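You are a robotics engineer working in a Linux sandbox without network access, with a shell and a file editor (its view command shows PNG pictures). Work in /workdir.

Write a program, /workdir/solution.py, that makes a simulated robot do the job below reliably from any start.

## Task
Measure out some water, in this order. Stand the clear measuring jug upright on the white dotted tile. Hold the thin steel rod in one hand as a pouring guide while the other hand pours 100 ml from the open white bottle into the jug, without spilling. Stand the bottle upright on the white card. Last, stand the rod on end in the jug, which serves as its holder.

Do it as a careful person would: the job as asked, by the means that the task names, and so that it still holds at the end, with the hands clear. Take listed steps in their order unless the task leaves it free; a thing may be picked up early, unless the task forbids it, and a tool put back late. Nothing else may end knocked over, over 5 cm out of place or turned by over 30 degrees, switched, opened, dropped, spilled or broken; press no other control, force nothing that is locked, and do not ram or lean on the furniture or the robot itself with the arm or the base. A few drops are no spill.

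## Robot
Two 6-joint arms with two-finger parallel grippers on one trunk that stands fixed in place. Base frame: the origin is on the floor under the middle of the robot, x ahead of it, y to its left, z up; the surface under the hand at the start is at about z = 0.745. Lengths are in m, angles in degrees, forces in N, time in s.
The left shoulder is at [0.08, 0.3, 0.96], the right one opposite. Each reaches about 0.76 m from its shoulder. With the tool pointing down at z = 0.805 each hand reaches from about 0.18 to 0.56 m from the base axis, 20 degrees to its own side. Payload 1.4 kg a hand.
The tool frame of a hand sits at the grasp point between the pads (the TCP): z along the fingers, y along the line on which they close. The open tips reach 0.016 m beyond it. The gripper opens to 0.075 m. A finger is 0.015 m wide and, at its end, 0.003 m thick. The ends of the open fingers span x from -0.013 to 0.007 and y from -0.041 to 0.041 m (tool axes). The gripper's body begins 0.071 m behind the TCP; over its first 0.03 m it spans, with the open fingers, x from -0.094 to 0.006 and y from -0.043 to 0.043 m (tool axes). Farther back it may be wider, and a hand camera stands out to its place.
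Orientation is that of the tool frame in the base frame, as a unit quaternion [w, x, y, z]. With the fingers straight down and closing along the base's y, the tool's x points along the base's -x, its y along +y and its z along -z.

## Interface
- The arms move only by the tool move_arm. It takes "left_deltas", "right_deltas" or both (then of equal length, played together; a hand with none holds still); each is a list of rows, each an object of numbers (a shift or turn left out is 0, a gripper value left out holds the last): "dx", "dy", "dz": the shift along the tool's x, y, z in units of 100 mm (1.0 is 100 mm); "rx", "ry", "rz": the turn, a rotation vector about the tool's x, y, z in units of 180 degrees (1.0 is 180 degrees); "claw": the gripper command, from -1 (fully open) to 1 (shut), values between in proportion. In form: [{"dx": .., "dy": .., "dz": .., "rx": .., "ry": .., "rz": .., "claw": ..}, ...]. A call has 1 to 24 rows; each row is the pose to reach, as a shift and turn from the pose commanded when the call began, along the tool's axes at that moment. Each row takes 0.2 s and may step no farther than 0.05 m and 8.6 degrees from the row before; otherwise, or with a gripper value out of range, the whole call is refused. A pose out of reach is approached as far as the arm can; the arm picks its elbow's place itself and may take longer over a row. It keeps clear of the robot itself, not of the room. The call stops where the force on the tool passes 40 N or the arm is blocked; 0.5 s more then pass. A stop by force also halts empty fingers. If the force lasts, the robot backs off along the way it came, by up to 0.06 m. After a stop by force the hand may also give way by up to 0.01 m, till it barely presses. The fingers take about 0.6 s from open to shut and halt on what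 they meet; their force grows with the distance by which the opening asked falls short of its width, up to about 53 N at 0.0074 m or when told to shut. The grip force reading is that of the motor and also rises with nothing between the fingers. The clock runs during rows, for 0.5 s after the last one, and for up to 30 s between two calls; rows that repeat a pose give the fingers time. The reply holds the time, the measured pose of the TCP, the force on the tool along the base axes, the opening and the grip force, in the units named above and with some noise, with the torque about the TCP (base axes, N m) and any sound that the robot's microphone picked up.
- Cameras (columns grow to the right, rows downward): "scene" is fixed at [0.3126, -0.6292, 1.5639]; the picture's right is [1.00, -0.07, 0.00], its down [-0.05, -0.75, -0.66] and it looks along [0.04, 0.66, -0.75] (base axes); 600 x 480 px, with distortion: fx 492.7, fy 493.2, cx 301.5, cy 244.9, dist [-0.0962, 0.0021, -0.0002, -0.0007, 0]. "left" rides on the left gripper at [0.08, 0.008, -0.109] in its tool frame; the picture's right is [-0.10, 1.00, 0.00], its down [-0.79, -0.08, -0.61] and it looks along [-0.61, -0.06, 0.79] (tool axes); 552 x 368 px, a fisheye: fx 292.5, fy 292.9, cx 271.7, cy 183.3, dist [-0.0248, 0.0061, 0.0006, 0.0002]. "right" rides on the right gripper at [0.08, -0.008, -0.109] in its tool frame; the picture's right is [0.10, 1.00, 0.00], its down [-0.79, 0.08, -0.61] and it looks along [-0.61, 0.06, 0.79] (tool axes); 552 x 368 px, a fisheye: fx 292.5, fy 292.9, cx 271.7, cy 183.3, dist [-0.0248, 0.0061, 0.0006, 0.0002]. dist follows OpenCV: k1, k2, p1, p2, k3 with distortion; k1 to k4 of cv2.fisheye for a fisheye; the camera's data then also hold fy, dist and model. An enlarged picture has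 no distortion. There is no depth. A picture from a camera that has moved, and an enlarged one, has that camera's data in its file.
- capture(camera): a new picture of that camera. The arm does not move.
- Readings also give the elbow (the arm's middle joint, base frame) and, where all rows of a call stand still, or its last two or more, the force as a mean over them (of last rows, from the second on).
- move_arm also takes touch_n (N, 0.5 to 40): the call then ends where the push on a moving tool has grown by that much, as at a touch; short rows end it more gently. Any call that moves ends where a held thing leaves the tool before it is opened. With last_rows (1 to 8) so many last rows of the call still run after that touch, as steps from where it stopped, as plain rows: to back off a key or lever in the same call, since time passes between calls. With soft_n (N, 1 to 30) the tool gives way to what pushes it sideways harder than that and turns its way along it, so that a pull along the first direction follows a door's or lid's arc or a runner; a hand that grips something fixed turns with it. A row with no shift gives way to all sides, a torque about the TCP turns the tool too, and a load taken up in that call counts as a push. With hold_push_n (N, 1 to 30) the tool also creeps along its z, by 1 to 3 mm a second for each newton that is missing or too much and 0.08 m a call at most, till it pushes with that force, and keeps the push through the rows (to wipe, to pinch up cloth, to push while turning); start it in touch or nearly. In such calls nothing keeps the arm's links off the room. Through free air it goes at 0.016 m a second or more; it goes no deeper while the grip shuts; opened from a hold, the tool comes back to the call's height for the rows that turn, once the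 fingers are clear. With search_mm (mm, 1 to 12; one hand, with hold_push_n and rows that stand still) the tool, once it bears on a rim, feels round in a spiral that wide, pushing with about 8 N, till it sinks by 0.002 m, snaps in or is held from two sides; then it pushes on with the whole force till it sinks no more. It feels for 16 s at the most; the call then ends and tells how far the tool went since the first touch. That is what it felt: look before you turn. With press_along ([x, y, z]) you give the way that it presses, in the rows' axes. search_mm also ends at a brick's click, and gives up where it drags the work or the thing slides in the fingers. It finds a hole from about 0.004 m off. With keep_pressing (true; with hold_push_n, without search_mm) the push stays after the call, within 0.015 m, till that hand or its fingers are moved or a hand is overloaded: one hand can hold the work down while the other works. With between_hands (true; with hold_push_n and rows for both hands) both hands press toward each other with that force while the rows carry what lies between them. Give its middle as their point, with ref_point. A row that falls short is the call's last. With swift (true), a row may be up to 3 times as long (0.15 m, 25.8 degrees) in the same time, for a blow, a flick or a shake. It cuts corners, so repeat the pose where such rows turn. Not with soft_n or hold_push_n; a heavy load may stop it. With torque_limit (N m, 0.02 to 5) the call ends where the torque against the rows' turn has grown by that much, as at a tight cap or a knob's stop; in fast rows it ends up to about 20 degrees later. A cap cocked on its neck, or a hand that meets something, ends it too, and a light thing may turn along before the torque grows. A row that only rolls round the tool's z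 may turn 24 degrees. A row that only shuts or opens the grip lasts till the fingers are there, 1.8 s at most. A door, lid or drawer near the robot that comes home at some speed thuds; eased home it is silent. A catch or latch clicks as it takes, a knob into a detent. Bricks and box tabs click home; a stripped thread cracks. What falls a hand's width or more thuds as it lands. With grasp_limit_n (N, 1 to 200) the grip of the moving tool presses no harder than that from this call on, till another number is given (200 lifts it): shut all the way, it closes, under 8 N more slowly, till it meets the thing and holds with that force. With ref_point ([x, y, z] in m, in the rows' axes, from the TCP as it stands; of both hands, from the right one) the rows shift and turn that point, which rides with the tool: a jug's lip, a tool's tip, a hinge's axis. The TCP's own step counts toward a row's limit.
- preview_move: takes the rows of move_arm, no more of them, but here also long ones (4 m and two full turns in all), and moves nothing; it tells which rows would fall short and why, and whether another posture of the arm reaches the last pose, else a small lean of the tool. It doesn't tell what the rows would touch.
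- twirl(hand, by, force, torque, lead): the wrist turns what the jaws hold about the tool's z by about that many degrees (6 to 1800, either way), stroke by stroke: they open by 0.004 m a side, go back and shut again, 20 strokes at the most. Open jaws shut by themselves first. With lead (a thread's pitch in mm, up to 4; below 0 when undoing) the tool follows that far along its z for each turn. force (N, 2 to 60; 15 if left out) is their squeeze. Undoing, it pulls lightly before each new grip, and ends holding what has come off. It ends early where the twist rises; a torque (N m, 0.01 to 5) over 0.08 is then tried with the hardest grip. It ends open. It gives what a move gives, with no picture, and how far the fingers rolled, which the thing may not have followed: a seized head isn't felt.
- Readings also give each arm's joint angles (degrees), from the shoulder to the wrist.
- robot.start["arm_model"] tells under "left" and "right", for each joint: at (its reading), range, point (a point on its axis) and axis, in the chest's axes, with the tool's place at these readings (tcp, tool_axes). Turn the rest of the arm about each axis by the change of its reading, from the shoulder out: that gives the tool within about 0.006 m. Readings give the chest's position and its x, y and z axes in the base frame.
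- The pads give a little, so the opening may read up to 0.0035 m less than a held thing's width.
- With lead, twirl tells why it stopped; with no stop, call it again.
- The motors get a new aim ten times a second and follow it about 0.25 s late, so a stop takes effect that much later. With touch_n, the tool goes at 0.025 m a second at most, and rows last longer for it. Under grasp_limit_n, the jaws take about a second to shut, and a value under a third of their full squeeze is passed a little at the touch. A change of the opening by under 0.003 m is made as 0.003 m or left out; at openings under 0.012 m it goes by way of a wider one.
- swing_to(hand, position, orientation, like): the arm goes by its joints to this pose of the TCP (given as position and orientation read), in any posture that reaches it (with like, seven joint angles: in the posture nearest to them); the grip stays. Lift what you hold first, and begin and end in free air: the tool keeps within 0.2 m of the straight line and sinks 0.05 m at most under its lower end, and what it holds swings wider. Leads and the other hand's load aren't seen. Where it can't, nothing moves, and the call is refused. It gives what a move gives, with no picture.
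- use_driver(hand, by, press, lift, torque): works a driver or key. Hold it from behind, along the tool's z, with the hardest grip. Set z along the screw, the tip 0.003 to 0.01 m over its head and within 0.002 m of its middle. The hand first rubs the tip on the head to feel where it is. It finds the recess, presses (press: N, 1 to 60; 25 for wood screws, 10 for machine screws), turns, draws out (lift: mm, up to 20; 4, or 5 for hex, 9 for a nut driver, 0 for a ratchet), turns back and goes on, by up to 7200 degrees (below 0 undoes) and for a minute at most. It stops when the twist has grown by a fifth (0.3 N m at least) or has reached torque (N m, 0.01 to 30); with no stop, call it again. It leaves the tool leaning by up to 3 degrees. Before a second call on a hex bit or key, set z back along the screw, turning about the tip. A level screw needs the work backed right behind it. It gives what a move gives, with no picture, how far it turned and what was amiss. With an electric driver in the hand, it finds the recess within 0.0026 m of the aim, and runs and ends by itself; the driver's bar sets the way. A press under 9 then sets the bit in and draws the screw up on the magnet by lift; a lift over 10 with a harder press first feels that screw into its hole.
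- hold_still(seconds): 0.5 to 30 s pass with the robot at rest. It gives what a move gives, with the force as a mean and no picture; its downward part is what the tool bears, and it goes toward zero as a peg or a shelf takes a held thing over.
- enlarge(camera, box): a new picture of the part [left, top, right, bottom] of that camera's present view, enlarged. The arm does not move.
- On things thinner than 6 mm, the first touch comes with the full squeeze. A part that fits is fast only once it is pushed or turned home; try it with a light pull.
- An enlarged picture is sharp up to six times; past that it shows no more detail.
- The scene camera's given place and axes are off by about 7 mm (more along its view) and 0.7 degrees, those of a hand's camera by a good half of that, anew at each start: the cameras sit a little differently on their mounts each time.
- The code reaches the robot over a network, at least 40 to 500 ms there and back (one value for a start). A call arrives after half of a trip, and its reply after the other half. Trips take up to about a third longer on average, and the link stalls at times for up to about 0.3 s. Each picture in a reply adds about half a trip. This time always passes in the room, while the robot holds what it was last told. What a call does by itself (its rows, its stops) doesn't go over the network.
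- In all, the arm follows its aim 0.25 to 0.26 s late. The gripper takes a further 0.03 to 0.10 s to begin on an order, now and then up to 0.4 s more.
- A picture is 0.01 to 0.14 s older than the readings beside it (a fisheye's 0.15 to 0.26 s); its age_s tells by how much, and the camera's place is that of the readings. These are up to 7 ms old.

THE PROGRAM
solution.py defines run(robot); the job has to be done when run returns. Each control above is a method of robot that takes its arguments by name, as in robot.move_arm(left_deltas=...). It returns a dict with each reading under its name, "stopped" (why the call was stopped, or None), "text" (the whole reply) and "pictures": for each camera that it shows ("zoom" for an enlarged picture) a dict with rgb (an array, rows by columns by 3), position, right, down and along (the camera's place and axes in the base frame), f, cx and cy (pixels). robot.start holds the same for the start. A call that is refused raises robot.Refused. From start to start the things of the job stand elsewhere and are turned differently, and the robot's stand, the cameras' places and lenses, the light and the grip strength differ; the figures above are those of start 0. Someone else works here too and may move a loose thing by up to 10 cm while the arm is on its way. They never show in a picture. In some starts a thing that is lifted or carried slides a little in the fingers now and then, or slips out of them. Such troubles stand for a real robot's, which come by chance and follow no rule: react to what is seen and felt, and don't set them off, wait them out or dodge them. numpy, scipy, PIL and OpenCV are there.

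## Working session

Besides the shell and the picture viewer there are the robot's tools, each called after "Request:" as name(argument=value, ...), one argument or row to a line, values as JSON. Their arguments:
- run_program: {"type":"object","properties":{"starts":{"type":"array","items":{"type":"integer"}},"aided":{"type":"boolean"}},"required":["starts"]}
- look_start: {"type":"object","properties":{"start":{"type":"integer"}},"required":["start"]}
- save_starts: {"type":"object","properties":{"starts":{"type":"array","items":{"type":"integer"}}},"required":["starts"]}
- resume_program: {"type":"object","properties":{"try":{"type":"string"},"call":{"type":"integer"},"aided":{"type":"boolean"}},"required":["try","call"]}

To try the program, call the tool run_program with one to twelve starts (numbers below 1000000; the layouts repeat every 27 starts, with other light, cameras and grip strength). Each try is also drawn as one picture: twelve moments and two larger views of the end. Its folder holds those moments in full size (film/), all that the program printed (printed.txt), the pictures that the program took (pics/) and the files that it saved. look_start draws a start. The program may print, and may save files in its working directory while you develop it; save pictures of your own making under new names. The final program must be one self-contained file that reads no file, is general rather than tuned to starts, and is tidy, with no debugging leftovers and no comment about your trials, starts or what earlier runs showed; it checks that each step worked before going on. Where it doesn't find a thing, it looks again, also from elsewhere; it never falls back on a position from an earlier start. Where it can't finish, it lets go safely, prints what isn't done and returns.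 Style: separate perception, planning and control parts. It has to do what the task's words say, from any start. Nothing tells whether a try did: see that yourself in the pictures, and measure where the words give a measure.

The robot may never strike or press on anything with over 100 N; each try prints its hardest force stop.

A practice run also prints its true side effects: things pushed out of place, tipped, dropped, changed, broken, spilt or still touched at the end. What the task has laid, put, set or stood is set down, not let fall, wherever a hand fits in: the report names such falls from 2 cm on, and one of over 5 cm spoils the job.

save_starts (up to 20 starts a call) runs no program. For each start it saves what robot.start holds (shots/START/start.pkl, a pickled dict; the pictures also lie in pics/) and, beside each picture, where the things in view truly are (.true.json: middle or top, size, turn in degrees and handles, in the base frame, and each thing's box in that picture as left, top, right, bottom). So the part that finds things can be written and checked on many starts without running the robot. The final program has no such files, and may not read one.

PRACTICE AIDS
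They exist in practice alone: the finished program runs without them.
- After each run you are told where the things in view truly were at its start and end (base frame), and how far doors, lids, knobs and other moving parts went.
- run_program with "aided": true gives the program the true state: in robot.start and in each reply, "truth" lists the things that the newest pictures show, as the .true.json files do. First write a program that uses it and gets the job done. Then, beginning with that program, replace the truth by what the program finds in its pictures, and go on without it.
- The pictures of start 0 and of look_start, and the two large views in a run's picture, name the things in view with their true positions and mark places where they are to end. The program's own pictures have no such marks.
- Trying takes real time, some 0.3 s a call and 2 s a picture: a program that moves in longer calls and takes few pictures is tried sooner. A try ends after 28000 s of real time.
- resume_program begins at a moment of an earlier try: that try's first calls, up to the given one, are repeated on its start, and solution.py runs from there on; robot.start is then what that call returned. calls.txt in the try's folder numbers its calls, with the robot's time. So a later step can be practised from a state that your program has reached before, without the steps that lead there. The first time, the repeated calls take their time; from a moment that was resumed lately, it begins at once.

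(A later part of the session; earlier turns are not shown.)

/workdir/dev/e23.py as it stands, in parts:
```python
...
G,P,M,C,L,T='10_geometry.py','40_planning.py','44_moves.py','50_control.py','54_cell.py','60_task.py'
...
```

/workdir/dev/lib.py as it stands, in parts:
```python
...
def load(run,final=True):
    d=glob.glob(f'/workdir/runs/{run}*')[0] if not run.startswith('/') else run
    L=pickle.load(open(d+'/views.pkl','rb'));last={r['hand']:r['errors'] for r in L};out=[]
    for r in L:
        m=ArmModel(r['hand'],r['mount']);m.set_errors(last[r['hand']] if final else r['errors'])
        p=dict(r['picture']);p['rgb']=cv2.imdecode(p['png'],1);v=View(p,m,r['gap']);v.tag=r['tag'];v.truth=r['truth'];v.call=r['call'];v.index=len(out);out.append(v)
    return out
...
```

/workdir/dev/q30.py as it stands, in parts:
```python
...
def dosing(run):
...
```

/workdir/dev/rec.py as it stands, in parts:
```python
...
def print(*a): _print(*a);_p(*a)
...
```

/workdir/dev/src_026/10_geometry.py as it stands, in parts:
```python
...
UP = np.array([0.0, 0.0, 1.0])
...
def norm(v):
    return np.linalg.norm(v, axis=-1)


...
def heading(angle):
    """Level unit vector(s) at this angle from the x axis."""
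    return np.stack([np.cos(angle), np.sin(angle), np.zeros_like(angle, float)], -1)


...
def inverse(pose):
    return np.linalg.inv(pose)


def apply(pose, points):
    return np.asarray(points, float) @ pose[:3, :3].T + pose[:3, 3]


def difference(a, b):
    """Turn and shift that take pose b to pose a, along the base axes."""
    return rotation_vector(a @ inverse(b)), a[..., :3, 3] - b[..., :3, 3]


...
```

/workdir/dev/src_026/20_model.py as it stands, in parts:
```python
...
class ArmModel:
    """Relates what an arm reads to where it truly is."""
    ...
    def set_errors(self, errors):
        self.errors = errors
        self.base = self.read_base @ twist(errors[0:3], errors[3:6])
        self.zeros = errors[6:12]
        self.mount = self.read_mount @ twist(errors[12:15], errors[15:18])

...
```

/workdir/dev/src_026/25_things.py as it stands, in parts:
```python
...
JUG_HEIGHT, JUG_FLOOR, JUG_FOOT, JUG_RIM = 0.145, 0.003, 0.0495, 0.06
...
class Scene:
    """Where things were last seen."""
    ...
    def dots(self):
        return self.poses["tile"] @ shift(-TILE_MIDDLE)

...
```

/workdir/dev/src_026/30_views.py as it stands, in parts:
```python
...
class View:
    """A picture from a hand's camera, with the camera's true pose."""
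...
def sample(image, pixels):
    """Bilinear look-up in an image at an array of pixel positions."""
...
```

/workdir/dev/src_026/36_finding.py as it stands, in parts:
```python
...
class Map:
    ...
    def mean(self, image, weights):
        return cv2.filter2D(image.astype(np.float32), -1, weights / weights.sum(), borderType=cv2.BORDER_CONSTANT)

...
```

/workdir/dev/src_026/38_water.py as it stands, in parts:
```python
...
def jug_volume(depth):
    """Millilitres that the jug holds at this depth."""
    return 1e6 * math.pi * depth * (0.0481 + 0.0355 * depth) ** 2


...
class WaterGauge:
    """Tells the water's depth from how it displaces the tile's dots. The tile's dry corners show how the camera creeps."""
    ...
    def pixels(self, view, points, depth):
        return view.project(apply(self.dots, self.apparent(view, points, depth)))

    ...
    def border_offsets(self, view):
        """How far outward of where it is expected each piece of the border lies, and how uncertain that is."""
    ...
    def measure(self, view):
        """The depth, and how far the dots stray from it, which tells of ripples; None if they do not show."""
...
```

View /workdir/dev/a.png

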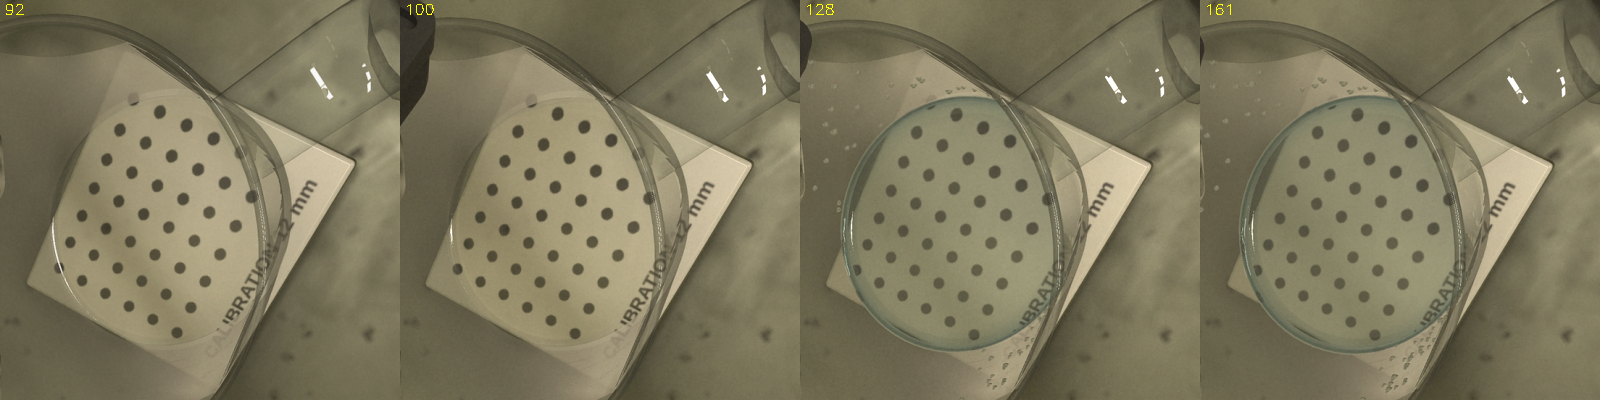

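```bash
cd /workdir/dev; cat ../src/32_tile.py | sed -n 1,60p; grep -n "def dose" -A75 ../src/60_task.py; cat > q50.py <<'E'
from q30 import *
run=sys.argv[1]
sc,V,idx,ls=dosing(run)
g=WaterGauge(V[0],sc.dots(),sc['jug'],0.0)
print('pieces',len(g.border));print((g.border.mean((1,2))[:,:2]*1e3).round().T.astype(int))
for v in V[1:]:
    r=g.measure(v)
    if v.index%6==0 or v is V[-1]:
        s,d=g.border_offsets(v);print(v.index,f'{jug_volume(r[0]):.1f}',(g.creep*1e3).round(3),'\n  s',(s*1e6).round().astype(int),'\n  d',(d*1e6).round().astype(int))
im=np.hstack([V[0].rgb,V[-1].rgb])[:,:,::-1].copy()
for p in g.pixels(V[-1],g.border.mean((1,2)),0.): cv2.circle(im,(int(p[0])+V[0].rgb.shape[1],int(p[1])),6,(0,0,255))
print(im.shape);cv2.imwrite('a.png',np.clip(im*1.5,0,255).astype(np.uint8))
E
python q50.py 026_start134
```

```text
# ======================================================================================
# Perception: the tile
# ======================================================================================

DOT_PITCH, DOT_RADIUS = 0.012, 0.0023
TILE_DOTS = np.array([[(i - 3) * DOT_PITCH, (j - 2.5) * DOT_PITCH, 0] for i in range(7) for j in range(6)])
TILE_MIDDLE = np.array([0, -0.0085, 0])  # from the middle of the dots, towards the lettering


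def dark_spots(view, near, reach=0.12, step=0.0005):
    """Places, level with the tile's top, of spots that look like its dots."""
    points = sheet(shift([near[0], near[1], TILE_TOP]), reach, step)
    pixels = view.project(points)
    light = blur(np.log(sample(grey(view), pixels) + 10), 0.7 * DOT_RADIUS / step)
    xx, yy, xy = (cv2.Sobel(light, cv2.CV_32F, *order, scale=0.25) for order in ((2, 0), (0, 2), (1, 1)))
    strength = ((xx + yy) / 2 - np.hypot((xx - yy) / 2, xy)) * (DOT_RADIUS / step) ** 2
    peaks = (strength == cv2.dilate(strength, np.ones((13, 13)))) & (strength > 0.03) & view.usable(pixels)
    return points[peaks][np.argsort(-strength[peaks])[:150]]


def dot_lattice(spots):
    """Places of all of TILE_DOTS, up to a half turn, if enough of the spots lie in that pattern."""
    places = spots[:, :2]
    apart = norm(places[:, None] - places)
    for seed in np.argsort(np.abs(np.sort(apart, 1)[:, 1:5] - DOT_PITCH).sum(1))[:15]:
        steps = places[np.argsort(apart[seed])[1:5]] - places[seed]
        areas = steps[0, 0] * steps[:, 1] - steps[0, 1] * steps[:, 0]
        if not 0.6 < areas.max() / DOT_PITCH ** 2 < 1.6:
            continue
        cells = (places - places[seed]) @ np.linalg.inv(np.array([steps[0], steps[areas.argmax()]]))
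        for reach, slack in ((1, 0.25), (2, 0.25), (3, 0.15), (6, 0.12), (6, 0.1)):
            whole = np.round(cells)
            fits = (np.abs(cells - whole).max(1) < slack) & (np.abs(whole).max(1) <= reach)
            mapping = cv2.findHomography(places[fits], whole[fits])[0] if fits.sum() >= 6 else None
            if mapping is None:
                break
            cells = cv2.perspectiveTransform(places[None], mapping)[0]
        else:
            pattern = TILE_DOTS[:, :2] / DOT_PITCH + [3, 2.5]
            trials = np.array([turned + [i, j] for turned in (pattern, pattern[:, ::-1] * [-1, 1])
                               for i in range(-6, 7) for j in range(-6, 7)])
            counts = (norm(trials[:, :, None] - whole[fits]) < 0.1).any(2).sum(1)
            second, best = np.argsort(counts)[-2:]
            if counts[best] >= max(30, counts[second] + 3):
                found = cv2.perspectiveTransform(trials[best][None], np.linalg.inv(mapping))[0]
                return np.c_[found, spots[0, 2] + 0 * found[:, 0]]
    return None


def dot_offsets(image, pixels_of):
    """How far each dot lies from where it is expected, and how dark it is against the tile.

    pixels_of gives the pixels at which points in the frame of the dots are expected.
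    """
    window = sheet(np.eye(4), 0.0048, 0.0003).reshape(-1, 3)
    window = window[norm(window) < 0.0048]
    rim = norm(window) > 0.0038
    plane = np.c_[window[:, :2], np.ones(len(window))]
    light = sample(image, pixels_of(TILE_DOTS[:, None] + window))
    dark = 1 - light / np.maximum(light[:, rim] @ np.linalg.pinv(plane[rim]).T @ plane.T, 1)
229:    def dose(self, pour):
230-        """Tip the bottle further by portions, which get smaller as the jug fills."""
231-        left, right = self.left, self.right
232-        self.tip(pour, READY_TILT)
233-        right.settle()
234-        self.check_hold(right)
235-        wide = left.look()
236-
237-        def picture():
238-            return left.zoom(wide, ring(self.scene.place("tile"), 0.072))
239-
240-        gauge = WaterGauge(picture(), self.scene.dots(), self.scene["jug"], self.depth)
241-        if gauge.usable.sum() < 10:
242-            raise Trouble("too few of the tile's dots show through the jug")
243-        self.tilt = max(READY_TILT, self.tilt - rad(3))
244-        while self.missing > 2:
245-            if self.tilt >= POUR_TILTS[-1]:
246-                raise Trouble("the bottle has run dry")
247-            if not (left.has("rod") and right.has("bottle")):
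248-                raise Trouble("a hand has lost its hold")
249-            missing = self.missing
250-            self.tip(pour, tilt_to_pour(self.tilt, min(missing, PORTION)))
251-            if missing > LAST_SIPS:
252-                self.link.wait(2.5)
253-            self.tip(pour, self.tilt - rad(3))
254-            if not self.read_level(gauge, picture):
255-                raise Trouble("the water's level is not to be seen")
256-            self.tilt = tilt_to_pour(self.tilt, PORTION if missing > LAST_SIPS else np.clip(missing - self.missing, 3, PORTION))
257-
258-    def pour_water(self):
259-        if not self.holds_rod_in_line():
260-            self.take_rod()
261-        if not self.right.held:
262-            self.take_bottle(True)
263-        pour = self.line_up()
264-        try:
265-            self.dose(pour)
266-        finally:
267-            self.tip(pour, 0.0)
268-            self.left.glide(backed(self.left.aim, ROD_ENTRY))
269-
270-    # ---------------------------------------------------------------- the clearing up
271-
272-    def bottle_stands_on_card(self):
273-        self.park(self.right)
274-        self.park(self.left)
275-        self.locate("bottle", self.right)
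276-        self.locate("card", self.right)
277-        return (np.abs(apply(inverse(self.scene["card"]), self.scene.place("bottle"))[:2]) < CARD_HALF - 0.024).all()
278-
279-    def stand_bottle(self):
280-        arm = self.right
281-        if arm.held and not self.plan_carry(arm, self.scene.place("card")):
282-            self.put_back(arm)
283-        if not arm.held:
284-            if self.bottle_stands_on_card():
285-                return
286-            self.take_bottle(False)
287-        pose = self.carry(arm, self.scene.place("card"))
288-        self.check_hold(arm)
289-        self.set_down(arm, pose)
290-        if not self.bottle_stands_on_card():
291-            raise Trouble("the bottle does not stand on the card")
292-
293-    def rod_stands_in_jug(self):
294-        views = []
295-        for arm in self.arms:
296-            views += self.observe(arm, "jug")
297-            self.park(arm)
298-        if not views:
299-            raise Trouble("there is no view into the jug")
300-        jug = refit("jug", views, self.scene["jug"], 0.005)[0]
301-        rod, match = find_rod_in_jug(views, jug)
302-        if match > ROD_IN_JUG_MATCH:
303-            self.scene.poses.update(jug=jug, rod=rod)
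304-        return match > ROD_IN_JUG_MATCH
pieces 28
[[ 50  50  50  50  50  50  50  50  50  50  45  40 -50 -50 -50 -45 -40 -35 -30 -25 -20  15  20  25  30  35  40  45]
 [-54 -48 -44 -39 -34 -29  21  26  31  36  41  41 -43 -48 -53 -58 -58 -58 -58 -58 -58 -58 -58 -58 -58 -58 -58 -58]]
96 6.4 [ 0.02  -0.032 -0.159 -0.048] 
  s [  -2   20   27   25   41   57 -209 -297 -393 -185  -39 -104  153   94  -15 -136 -131 -110    7  -42  -13   -6   -5   -7    4    8    2    0] 
  d [ 11  17  20  22  24  31  60  29 103 193  52  33  39  76 141  35  74  88  37  18  12  10  10  11  10  11  12  11]
102 4.9 [ 0.015 -0.052 -0.47   0.112] 
  s [  13   25   36   39   43   60 -477 -727 -741   27    2  -52    2  250   10 -172 -144  -78   -2  -56  -50  -11    0   -1    2    1    5    0] 
  d [ 17  20  29  29  32  40 165 150 334 308  33  60  35  88 217  79 141 141  60  30  12  10  11  11  11  10  12  11]
108 6.7 [ 0.032 -0.038 -0.553 -0.236] 
  s [  17   34   55   40   63   78 -593 -827 -600 -131 -167  -50  155   93  -12  -89  -45   -9  -13  -72  -48   -9    8   -6    1    1    2   -4] 
  d [ 18  24  31  29  36  43 240 282 541 298  45  41  31  72 218  95 161 133  62  30  24  11  11  11  10  10  11  12]
114 53.2 [ 0.03  -0.075 -0.498 -0.25 ] 
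  s [   9   39   50   45   56   70 -602 -656 -311 -166  -14  281 -142 -100  -41  -72  -15    1  -16  -73  -57   -1   -5   -3    6    6   -4   -6] 
  d [ 21  30  36  35  43  44 321 291 559 311  39  59 329 224 252  95 162 131  50  28  25  12  10  10  11  10  11  12]
120 77.3 [ 0.044 -0.113 -0.443 -0.086] 
  s [   3   44   53   44   74   56 -604 -649 -278 -166  -45  384 -164  -49   16  -65   -9    2  -32  -72  -50   -1   -7   -7   -1    1    3   -2] 
  d [ 19  34  37  34  44  45 295 275 557 322  54  68 256 190 248  89 159 117  54  27  31  11  11  11  10  11  11  12]
126 80.9 [ 0.045 -0.136 -0.431 -0.092] 
  s [   4   38   55   46   64   71 -631 -627 -172 -203  -14  544  -86   69    1  -74    2   16  -13  -73  -56    0   -7    0    1    1   -5   -6] 
  d [ 19  32  41  38  43  45 349 306 572 316  33  97 224 232 240  95 163 126  54  29  32  10  10  10  10  10  11  11]
132 73.4 [ 0.043 -0.053 -0.539  0.012] 
  s [  14   44   70   65   72   89 -650 -701 -222 -213   -8  452 -136 -226  -33  -84   -1   13   -9  -76  -42  -14   -8   -2    4    7    4   -1] 
  d [ 22  32  41  42  45  54 377 316 576 320  42 107 364 213 252  99 161 125  55  30  31  11  11  10  11  10  13  11]
138 89.1 [ 0.041 -0.099 -0.515 -0.035] 
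  s [   8   34   55   65   87   88 -579 -652 -159 -187  -10  593   15 -264  -51  -62    1   17    3  -69  -46   -6    0   -2   -1    2    6   -5] 
  d [ 20  31  41  43  50  53 409 314 562 323  45 196 247 313 234  95 160 118  48  26  31  11  11  10  10  10  11  10]
144 107.0 [ 0.042 -0.175 -0.395 -0.241] 
  s [   0   26   46   44   65   69 -548 -554 -105 -200  -31  848 -175 -150   -8  -52    6    2  -12  -74  -27  -12    3  -11    0   -4    3   -4] 
  d [ 20  29  39  41  46  51 387 279 510 343  49 113 527 237 225  83 150 112  49  27  33  12  12  10  11  10  12  10]
150 94.4 [ 0.047 -0.103 -0.48  -0.141] 
  s [  10   30   52   50   77   88 -542 -598 -105 -203   -5  697   59 -363  -35  -53    6   19  -20  -80  -52   -3   -6   -6    3    5    2   -7] 
  d [ 22  30  42  43  47  53 375 287 542 348  25 139 368 304 264  86 151 119  50  28  29  12  12  10  11  10  11  11]
156 103.2 [ 0.048 -0.126 -0.465 -0.174] 
  s [   4   28   39   40   64   73 -585 -600 -103 -200  -13  582   59 -250   27  -62   -5   11    2  -68  -52   -8    1   -1   -2    0    2   -9] 
  d [ 19  27  38  36  46  51 379 292 515 345  37  75 316 269 243  86 147 111  51  26  28  11  11  11  10  10  12  12]
161 93.3 [ 0.048 -0.078 -0.544 -0.13 ] 
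  s [  18   42   51   60   72   90 -552 -608 -126 -188  -63  471   15 -348  -61  -68    8   13   -7  -76  -62  -14   -2   -2   -8    4    4   -1] 
  d [ 20  30  36  42  46  52 389 307 557 330  79 114 261 393 242  88 154 117  51  26  34  11  11  10  10  10  13  12]
(552, 1104, 3)
```

View /workdir/dev/a.png

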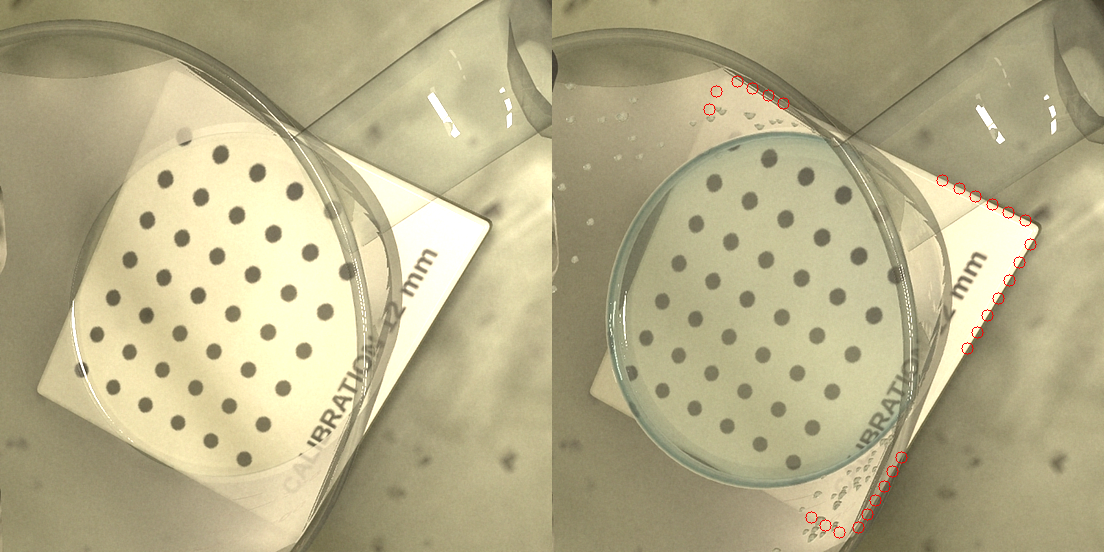

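```bash
cd /workdir; sed -n 1,60p src/25_things.py; cat src/30_views.py; ls runs | wc -l; ls runs/*/views.pkl | wc -l; df -h . | tail -1
```

```text
# ======================================================================================
# The things. Each has its frame at the middle of its foot, with z upward when it stands.
# ======================================================================================

BENCH, BENCH_DEPTH, NEAREST_BENCH = 0.745, 0.42, 0.18
TILE_TOP, TILE_HALF = BENCH + 0.016, 0.0495
CARD_TOP = BENCH + 0.002
CARD_HALF = np.array([0.0635, 0.038])
CAP_RADIUS = 0.018

# The jug's x axis points to its handle.
JUG_HEIGHT, JUG_FLOOR, JUG_FOOT, JUG_RIM = 0.145, 0.003, 0.0495, 0.06
JUG_TAPER = math.atan2(JUG_RIM - JUG_FOOT, JUG_HEIGHT)
JUG_OUTLINE = np.array([(0, 0), (JUG_FOOT, 0), (JUG_RIM, JUG_HEIGHT)])
JUG_FITTINGS = np.array([(-0.06, 0, 0.136, 0.012), (0.068, 0, 0.133, 0.011), (0.082, 0, 0.133, 0.011)]
                        + [(0.094, 0, z, 0.012) for z in np.linspace(0.038, 0.128, 7)])

BOTTLE_HEIGHT, BOTTLE_RADIUS, BOTTLE_LIP = 0.188, 0.034, 0.014
BOTTLE_BALLS = np.array([(0, 0, z, 0.035) for z in np.linspace(0.035, 0.124, 5)]
                        + [(0, 0, 0.15, 0.022), (0, 0, 0.172, 0.018)]
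                        + [(0.024 * math.cos(a), 0.024 * math.sin(a), 0.011, 0.011) for a in np.arange(8) * math.pi / 4])

# The rod's foot is its thick end.
ROD_LENGTH, ROD_FOOT, ROD_RADIUS = 0.15, 0.009, 0.0055
ROD_PINCH, PAD_DEPTH = 0.13, 0.0095  # where along it the rod is pinched, and how far beyond the TCP
ROD_BALLS = np.array([(0, 0, z, 0.01 if z < 0.03 else 0.0065) for z in np.linspace(0.007, 0.145, 18)])


def jug_radius(height):
    return JUG_FOOT + height * math.tan(JUG_TAPER)


JUG_BALLS = np.vstack([JUG_FITTINGS, [(*point, 0.012) for z in (0.012, 0.05, 0.09, 0.133)
                                      for point in ring([0, 0, z], jug_radius(z) - 0.01, 14)]])
HEIGHTS = {"jug": JUG_HEIGHT, "bottle": BOTTLE_HEIGHT, "rod": ROD_LENGTH}
BALLS = {"jug": JUG_BALLS, "bottle": BOTTLE_BALLS, "rod": ROD_BALLS}


def lying_rod(middle, yaw):
    """Pose of the rod on the bench, with its thin end towards the yaw."""
    pose = turn(Z, yaw) @ shift([0, 0, BENCH + 0.0074]) @ turn(Y, rad(91.6)) @ shift([0, 0, -ROD_LENGTH / 2])
    pose[..., :2, 3] += np.asarray(middle)[..., :2]
    return pose


def leaning_rod(place, bearing, lean):
    """Pose of the rod on the floor of a jug whose foot is level with this place, leaning towards the bearing."""
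    return shift(place + JUG_FLOOR * UP) @ turn(Z, bearing) @ shift([ROD_FOOT, 0, 0]) @ turn(Y, lean) @ shift([-ROD_FOOT, 0, 0])


def middle_of(name, pose):
    return apply(pose, HEIGHTS.get(name, 0) / 2 * UP)


def apart(name, pose, other):
    return norm(middle_of(name, pose) - middle_of(name, other))


def placed(pose, balls):
    return np.c_[apply(pose, balls[:, :3]), balls[:, 3]]
# ======================================================================================
# Perception: pictures
# ======================================================================================

def gripper_outlines(gap):
    """Convex pieces of the gripper that its own camera sees, in the tool frame."""
    pieces = [[(x, y, z) for x in (-0.094, 0.006) for y in (-0.047, 0.047) for z in (-0.1, -0.069)]]
    for side in (-1, 1):
        shape = [(0.006, 0, 0.016), (-0.008, 0, 0.016), (0.006, 0.005, 0.016), (0.006, 0.011, -0.012),
                 (0.006, 0.027, -0.048), (0.006, 0.028, -0.07), (0.006, -0.001, -0.07), (-0.05, -0.001, -0.04)]
        pieces.append([(x, side * (gap / 2 + y), z) for x, y, z in shape])
    return [np.array(piece) for piece in pieces]


class View:
    """A picture from a hand's camera, with the camera's true pose."""

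    def __init__(self, picture, model, gap):
        self.rgb = picture["rgb"]
        self.size = np.array(self.rgb.shape[1::-1])
        self.focal = np.array([picture["f"], picture.get("fy", picture["f"])])
        self.centre = np.array([picture["cx"], picture["cy"]])
        self.fisheye = np.array(picture["dist"], float) if picture.get("model") == "fisheye" else None
        self.model, self.gap, self.fields = model, gap, {}
        self.read_tool = camera_pose(picture) @ inverse(model.read_mount)
        self.locate()

    def locate(self):
        self.tool = self.model.tool(self.model.true_joints(self.read_tool))
        self.pose = self.tool @ self.model.mount
        self.eye = self.pose[:3, 3]
        self.free = np.ones(self.rgb.shape[:2], np.uint8)
        for piece in gripper_outlines(self.gap):
            self.hide(apply(self.tool, piece), 0.002)

    def hide(self, points, margin=0.0):
        """Mark the convex outline of these points as not to be used."""
        pixels = self.project(points)
        if np.isfinite(pixels).all():
            outline = cv2.convexHull(np.clip(pixels, -5000, 5000).astype(np.int32))
            width = round(2 * margin * self.focal[0] / norm(points.mean(0) - self.eye))
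            cv2.fillConvexPoly(self.free, outline, 0)
            cv2.polylines(self.free, [outline], True, 0, max(1, min(width, 100)))

    def project(self, points):
        local = (np.asarray(points, float) - self.eye) @ self.pose[:3, :3]
        if self.fisheye is None:
            scale = 1 / np.where(local[..., 2] > 0.005, local[..., 2], np.nan)
        else:
            off_axis = norm(local[..., :2]) + 1e-12
            angle = np.arctan2(off_axis, local[..., 2])
            scale = angle * np.polyval([*self.fisheye[::-1], 1], np.minimum(angle, 1.6) ** 2) / off_axis
        return self.centre + self.focal * local[..., :2] * scale[..., None]

    def normalised(self, pixels):
        flat = (np.asarray(pixels, float).reshape(-1, 2) - self.centre) / self.focal
        if self.fisheye is None:
            return flat
        return cv2.fisheye.undistortPoints(flat[:, None], np.eye(3), self.fisheye)[:, 0]

    def usable(self, pixels):
        inside = ((pixels >= 1) & (pixels <= self.size - 2)).all(-1)
        if self.fisheye is not None:
            inside &= norm(pixels - self.centre) < 1.02 * self.focal[0]
        index = np.where(inside[..., None], pixels + 0.5, 0).astype(int)
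        return inside & (self.free[index[..., 1], index[..., 0]] > 0)

    def box_round(self, points):
        """Square part of this picture that holds the points, as far as they are in it."""
        pixels = np.clip(self.project(points), 0, self.size)
        low, high = np.nanmin(pixels, 0), np.nanmax(pixels, 0)
        side = int(np.clip((high - low).max(), self.size[0] / 6, self.size[1]))
        corner = np.clip((low + high - side) / 2, 0, self.size - side).astype(int)
        return [int(v) for v in (*corner, *(corner + side))]


def camera_pose(picture):
    pose = shift(picture["position"])
    pose[:3, :3] = Rotation.from_matrix(np.array([picture["right"], picture["down"], picture["along"]]).T).as_matrix()
    return pose


def sample(image, pixels):
    """Bilinear look-up in an image at an array of pixel positions."""
    flat = np.nan_to_num(pixels, nan=-1.0).astype(np.float32).reshape(-1, 2)
    count = len(flat)
    flat = np.pad(flat, ((0, -count % 1024), (0, 0))).reshape(-1, 1024, 2)
    values = cv2.remap(image, flat, None, cv2.INTER_LINEAR, borderMode=cv2.BORDER_REPLICATE)
    return values.reshape((-1,) + image.shape[2:])[:count].reshape(pixels.shape[:-1] + image.shape[2:])


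def blur(image, sigma):
    return cv2.GaussianBlur(image, (0, 0), sigma)


def grey(view):
    return view.rgb.astype(np.float32).mean(2)


83
71
/dev/vda        252G  9.3G   72G  12% /
```

```bash
cd /workdir/dev; cat > q51.py <<'E'
from q30 import *
os.makedirs('dose',exist_ok=True)
for d in sorted(glob.glob('/workdir/runs/0[12]*')):
    run=os.path.basename(d)
    if not os.path.exists(d+'/views.pkl') or os.path.exists(f'dose/{run}.pkl'): continue
    try: D=dosing(run)
    except Exception as e: print(run,'ERR',e);continue
    if D is None: continue
    sc,V,idx,ls=D
    try:
        g=WaterGauge(V[0],sc.dots(),sc['jug'],0.0);R=[]
        for v in V[1:]:
            r=g.measure(v);R.append((np.nan,np.nan) if r is None else r);v.creep=g.creep.copy()
    except Exception as e: print(run,'ERR2',e);continue
    R=np.array(R)
    L=pickle.load(open(d+'/views.pkl','rb'))
    pickle.dump(dict(recs=[{k:L[i][k] for k in ('picture','hand','mount','errors','gap','t','truth')} for i in range(idx[0]-1,idx[-1]+1)],edge=sc.bench_edge,poses=sc.poses,R=R,idx=idx),open(f'dose/{run}.pkl','wb'))
    e=apply(inverse(sc.dots()),V[0].eye);ax=apply(inverse(sc.dots()),sc['jug'][:3,3])
    print(run,len(V),V[0].size,'eye',((e-ax)*1e3).round(),f'inc {np.degrees(np.arctan2(norm((e-ax)[:2]),e[2])):.0f}',f'{jug_volume(np.nanmedian(R[-3:,0])):.1f} sd {np.nanstd(jug_volume(R[-3:,0])):.1f}','creep',(g.creep*1e3).round(2),flush=True)
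E
python q51.py
```

```text
014_start0 60 [552 552] eye [ 79.  71. 369.] inc 16 112.9 sd 1.1 creep [-0.1  -0.01 -0.62  1.14]
014_start1 119 [552 552] eye [-92. 101. 353.] inc 21 122.5 sd 0.4 creep [ 0.1  -0.08  0.49  0.51]
014_start15 111 [552 552] eye [ -87. -108.  362.] inc 21 119.0 sd 1.0 creep [ 0.11 -0.07 -0.69  0.42]
014_start21 55 [552 552] eye [ 74. 119. 327.] inc 23 115.5 sd 0.2 creep [ 0.08 -0.    0.64 -0.8 ]
014_start4 57 [552 552] eye [ 39.  86. 345.] inc 15 104.0 sd 0.6 creep [ 0.06  0.01 -0.3  -0.31]
014_start8 64 [552 552] eye [ 69. -83. 358.] inc 17 99.9 sd 1.6 creep [ 0.1   0.02 -0.74 -0.55]
019_start30 79 [552 552] eye [ 97. -10. 367.] inc 15 101.1 sd 0.2 creep [ 0.03 -0.    0.07  0.1 ]
019_start32 79 [552 552] eye [ 71.  83. 347.] inc 17 94.2 sd 0.8 creep [-0.03  0.03  0.11 -0.04]
019_start38 76 [552 552] eye [131.  -8. 333.] inc 22 107.5 sd 0.2 creep [-0.06 -0.05  0.3   0.73]
020_start29 55 [552 552] eye [-102.    2.  339.] inc 17 106.0 sd 0.2 creep [ 0.03  0.   -0.01  0.49]
020_start34 37 [552 552] eye [ 77. -88. 336.] inc 19 96.3 sd 0.6 creep [ 0.05  0.05 -0.86  0.06]
020_start36 88 [552 552] eye [121. -71. 328.] inc 23 98.9 sd 0.0 creep [-0.05 -0.02  0.19  0.41]
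020_start39 71 [552 552] eye [-98.  27. 348.] inc 16 105.1 sd 0.8 creep [ 0.07 -0.01 -0.67  0.16]
020_start41 67 [552 552] eye [ 70.  21. 373.] inc 11 107.2 sd 0.6 creep [ 0.06 -0.02  0.17 -0.15]
020_start45 69 [552 552] eye [-80. -91. 332.] inc 20 106.2 sd 1.6 creep [-0.06  0.    0.34 -0.83]
020_start48 57 [552 552] eye [135. -71. 308.] inc 26 99.2 sd 0.1 creep [ 0.04  0.02  0.43 -0.8 ]
023_start44 53 [552 552] eye [-93. -76. 333.] inc 20 101.8 sd 1.6 creep [-0.01 -0.06 -0.5  -0.51]
023_start59 52 [552 552] eye [ 83.  70. 340.] inc 18 101.0 sd 1.0 creep [ 0.1   0.    0.68 -0.09]
023_start64 49 [552 552] eye [114.   0. 343.] inc 18 100.7 sd 0.1 creep [-0.07  0.02 -0.72  0.18]
023_start67 50 [552 552] eye [-81.  37. 362.] inc 14 102.0 sd 0.2 creep [-0.06  0.04  0.38 -0.38]
023_start70 43 [552 552] eye [-34. -91. 347.] inc 16 101.2 sd 0.3 creep [-0.05  0.02  0.2  -0.01]
023_start73 47 [552 552] eye [ -66. -144.  342.] inc 25 102.3 sd 0.3 creep [-0.    0.02  0.34  0.33]
023_start74 41 [552 552] eye [-107.   15.  351.] inc 17 102.4 sd 0.1 creep [-0.11  0.03 -0.56 -0.34]
023_start76 48 [552 552] eye [ -30. -109.  346.] inc 18 99.5 sd 0.7 creep [-0.03  0.03  0.05  0.19]
025_start108 48 [552 552] eye [ 98.  92. 351.] inc 21 101.5 sd 0.2 creep [ 0.04 -0.02  0.24  0.01]
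025_start109 50 [552 552] eye [ -8. 124. 357.] inc 19 95.6 sd 0.3 creep [-0.01  0.06 -0.23 -0.39]
025_start111 43 [552 552] eye [ 70. -18. 372.] inc 11 101.5 sd 0.7 creep [-0.09 -0.02 -0.05  0.47]
025_start112 41 [552 552] eye [ -23. -102.  339.] inc 17 101.2 sd 0.1 creep [-0.04 -0.02  0.16  0.07]
025_start114 38 [552 552] eye [-128.   33.  356.] inc 20 96.3 sd 0.2 creep [-0.02 -0.02 -0.46 -0.02]
025_start116 40 [552 552] eye [ 75. -93. 347.] inc 19 97.6 sd 0.1 creep [-0.02  0.03  0.33  0.11]
025_start119 40 [552 552] eye [ 86.  33. 361.] inc 14 103.0 sd 0.1 creep [-0.05 -0.    0.34  0.48]
025_start123 60 [552 552] eye [ -15. -111.  355.] inc 18 98.6 sd 0.2 creep [ 0.04  0.01 -0.1   0.83]
025_start131 50 [552 552] eye [-129.   57.  318.] inc 24 98.3 sd 0.1 creep [-0.03 -0.   -0.16 -0.25]
025_start132 42 [552 552] eye [-63. -99. 342.] inc 19 100.8 sd 0.8 creep [-0.03 -0.02  0.26 -0.31]
025_start133 112 [552 552] eye [ -7. 139. 340.] inc 22 99.2 sd 0.0 creep [ 0.08 -0.    0.77 -0.48]
026_start123 44 [552 552] eye [   5. -109.  353.] inc 17 98.1 sd 0.2 creep [ 0.03  0.03 -0.42  0.46]
026_start131 41 [552 552] eye [-31.  84. 358.] inc 14 101.7 sd 0.5 creep [-0.01  0.02  0.11 -0.12]
026_start132 38 [552 552] eye [ -44. -110.  342.] inc 19 99.5 sd 0.1 creep [-0.01 -0.03 -0.23 -0.08]
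026_start134 70 [552 552] eye [ 65. -62. 360.] inc 14 93.3 sd 5.0 creep [ 0.05 -0.08 -0.54 -0.13]
026_start140 44 [552 552] eye [ 66.  35. 360.] inc 12 98.6 sd 0.2 creep [-0.06 -0.02 -0.28  0.13]
026_start150 41 [552 552] eye [-96.  23. 358.] inc 15 100.2 sd 0.4 creep [-0.05 -0.02  0.31 -0.1 ]
026_start151 51 [552 552] eye [115.  15. 352.] inc 18 99.0 sd 0.8 creep [-0.04 -0.03  0.27  0.18]
026_start156 60 [552 552] eye [ 67. 123. 318.] inc 24 100.7 sd 0.1 creep [-0.1   0.03 -0.56  0.98]
```

```bash
cd /workdir/dev; cat > dz.py <<'E'
from lib import *
def load_dose(run):
    D=pickle.load(open(f'dose/{run}.pkl','rb'));V=[]
    for r in D['recs']:
        m=ArmModel(r['hand'],r['mount']);m.set_errors(r['errors']);p=dict(r['picture']);p['rgb']=cv2.imdecode(p['png'],1);v=View(p,m,r['gap']);v.t=r['t'];v.truth=r['truth'];V.append(v)
    return Scene(D['edge'],D['poses']),V[0],V[1:],D['R']
RUNS=sorted(os.path.basename(f)[:-4] for f in glob.glob('dose/*.pkl'))
E
cat > q52.py <<'E'
from dz import *
rows=[]
for run in sys.argv[1:]:
    sc,wide,V,R=load_dose(run)
    g=WaterGauge(V[0],sc.dots(),sc['jug'],0.0)
    eye,ax=apply(inverse(g.dots),[V[0].eye,sc['jug'][:3,3]]);ax[2]=0
    a0=math.atan2(*(ax-eye)[1::-1])
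    A,H=np.meshgrid(a0+np.linspace(-np.pi,np.pi,720),np.linspace(0.03,-0.015,150))
    P=ax+(0.0481+0.071*H)[...,None]*heading(A)+(H+JUG_FLOOR)[...,None]*UP
    i0=sample(V[0].rgb,g.pixels(V[0],P,0.)).astype(np.float32)
    for v in V[1::3]+V[-1:]: r=g.measure(v)
    i1=sample(V[-1].rgb,g.pixels(V[-1],P,0.)).astype(np.float32)
    d=np.log((i1+5)/(i0+5));b=np.clip(128+500*(d[...,2]-d[...,0]),0,255)
    im=np.hstack([np.clip(i1*130/np.median(i1),0,255)[...,::-1],np.dstack([b]*3)]).astype(np.uint8).copy()
    y=int((0.03-r[0])/0.045*149);im[y,::12]=(0,0,255);cv2.putText(im,run,(4,14),0,.5,(0,255,255));rows.append(im)
cv2.imwrite('a.png',np.vstack(rows))
E
python q52.py 026_start134 026_start123 026_start131 026_start132 026_start140 026_start151 026_start156
```

```text
(no output)
```

View /workdir/dev/a.png

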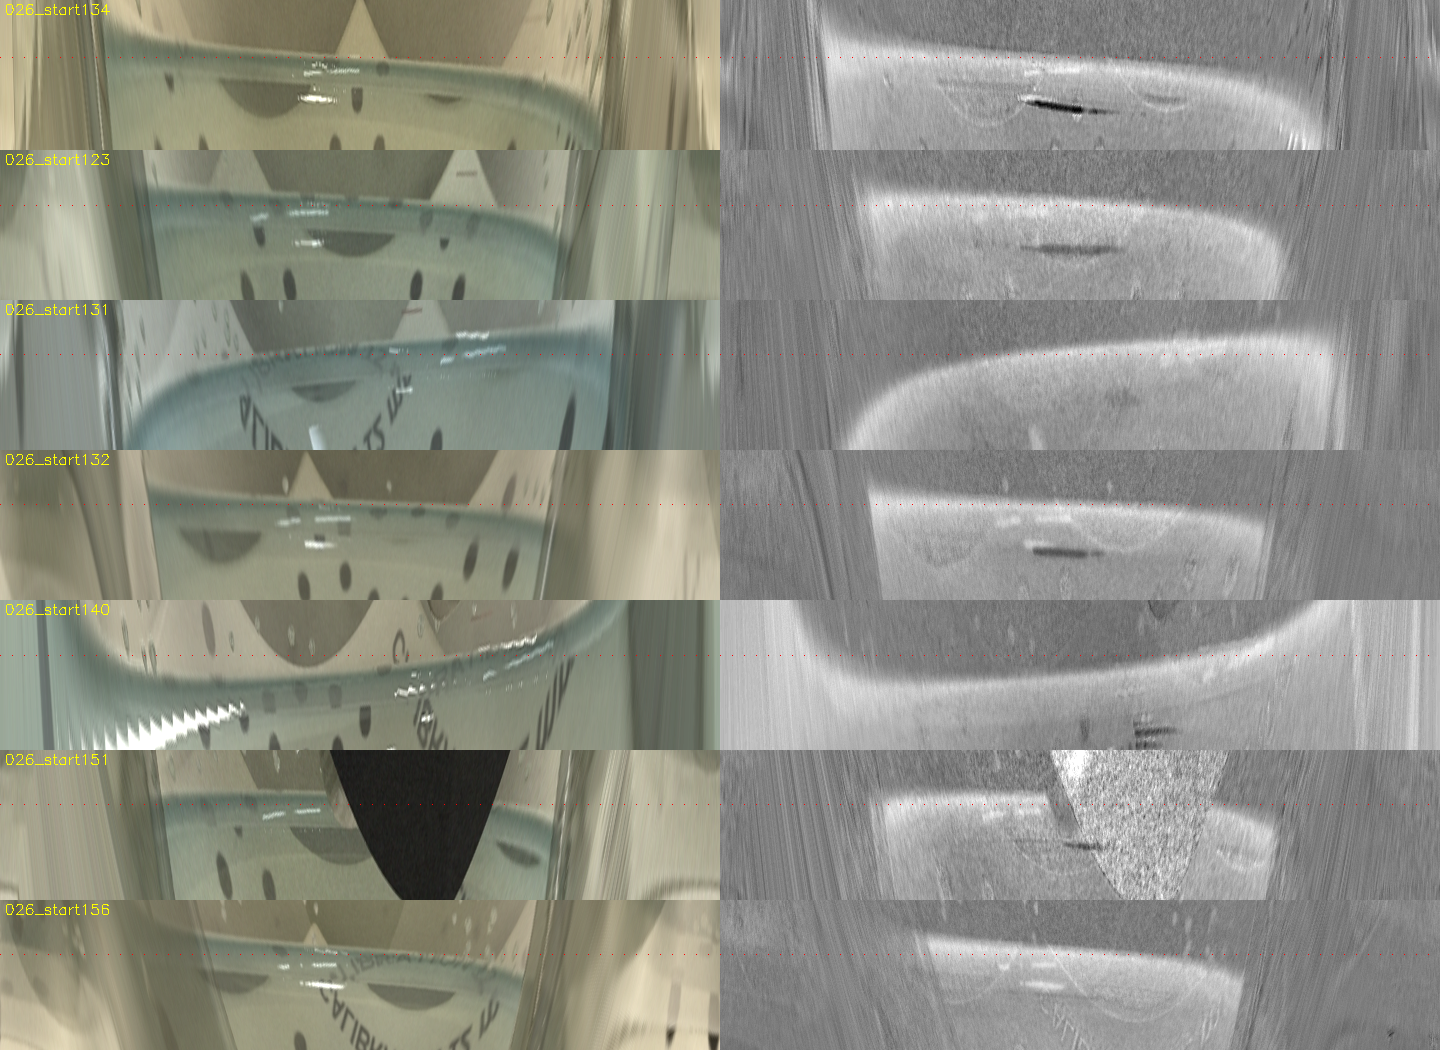

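```bash
cd /workdir/dev; grep -l "023_start\|'020\|TRUE" *.py | head; grep -h -o "TRUE *=.*" *.py | head -3; grep -rn "spilled" ../runs/023_start44/*.txt | head -3; ls ../runs/023_start44; cat > q53.py <<'E'
from dz import *
ims=[]
for run in sys.argv[1:]:
    sc,wide,V,R=load_dose(run)
    T=np.array([v.pose for v in V]);d=[difference(T[0],t) for t in T]
    print(run,'read shift',(np.array([x[1] for x in d])[[1,2,3,8,15,25,-2,-1]]*1e3).round(2).tolist(),'turn',np.degrees(np.array([norm(x[0]) for x in d])[[1,2,3,8,15,25,-2,-1]]).round(2))
    im=wide.rgb[:,:,::-1];ims.append(np.clip(im*(110/np.median(im)),0,255).astype(np.uint8))
cv2.imwrite('a.png',np.vstack([np.hstack(ims[k:k+3]) for k in range(0,len(ims),3)]))
E
python q53.py 026_start134 026_start123 026_start131 026_start132 026_start140 026_start151
```

```text
q26.py
q32.py
q35.py
q41.py
q43.py
calls.txt
film
film.png
pics
printed.txt
scene.pkl
solution.py
views.pkl
026_start134 read shift [[0.2, -0.1, -0.0], [0.3, -0.2, -0.0], [0.4, -0.2, -0.1], [0.51, -0.3, -0.4], [1.12, -0.8, -1.01], [1.31, -0.79, -1.41], [1.41, -0.78, -1.81], [1.41, -0.78, -1.81]] turn [0.01 0.02 0.02 0.04 0.05 0.04 0.18 0.18]
026_start123 read shift [[0.0, 0.0, -0.2], [0.0, 0.0, -0.3], [0.0, 0.01, -0.4], [0.21, 0.01, -0.89], [0.31, -0.08, -0.99], [0.32, -0.08, -1.08], [0.32, -0.08, -1.28], [0.22, -0.18, -1.19]] turn [0.03 0.05 0.07 0.16 0.2  0.23 0.28 0.28]
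026_start131 read shift [[0.0, 0.0, -0.21], [0.0, -0.09, -0.31], [0.01, -0.09, -0.31], [0.22, 0.01, -0.1], [0.02, -0.4, 0.31], [0.02, -0.39, -0.0], [0.02, -0.38, -0.61], [0.02, -0.38, -0.61]] turn [0.03 0.06 0.04 0.14 0.22 0.14 0.06 0.06]
026_start132 read shift [[0.2, -0.1, 0.2], [0.4, -0.2, 0.2], [0.5, -0.2, 0.3], [1.1, -0.4, -0.0], [1.21, -0.5, -0.3], [1.31, -0.7, -0.41], [1.31, -0.7, -0.61], [1.31, -0.7, -0.61]] turn [0.03 0.04 0.04 0.06 0.13 0.22 0.28 0.28]
026_start140 read shift [[-0.0, -0.1, -0.1], [0.1, -0.2, -0.21], [0.2, -0.4, 0.1], [0.31, -0.81, 0.3], [0.52, -1.21, 0.3], [0.52, -1.2, -0.0], [0.62, -1.4, -0.32], [0.62, -1.4, -0.32]] turn [0.01 0.02 0.1  0.29 0.36 0.3  0.21 0.21]
026_start151 read shift [[0.09, -0.1, 0.3], [0.19, -0.29, 0.5], [0.09, -0.29, 0.7], [0.3, -0.69, 0.8], [0.01, -0.68, -1.51], [-0.18, -0.48, -1.6], [-0.39, -0.18, -1.3], [-0.39, -0.18, -1.3]] turn [0.05 0.08 0.1  0.12 0.06 0.06 0.09 0.09]
```

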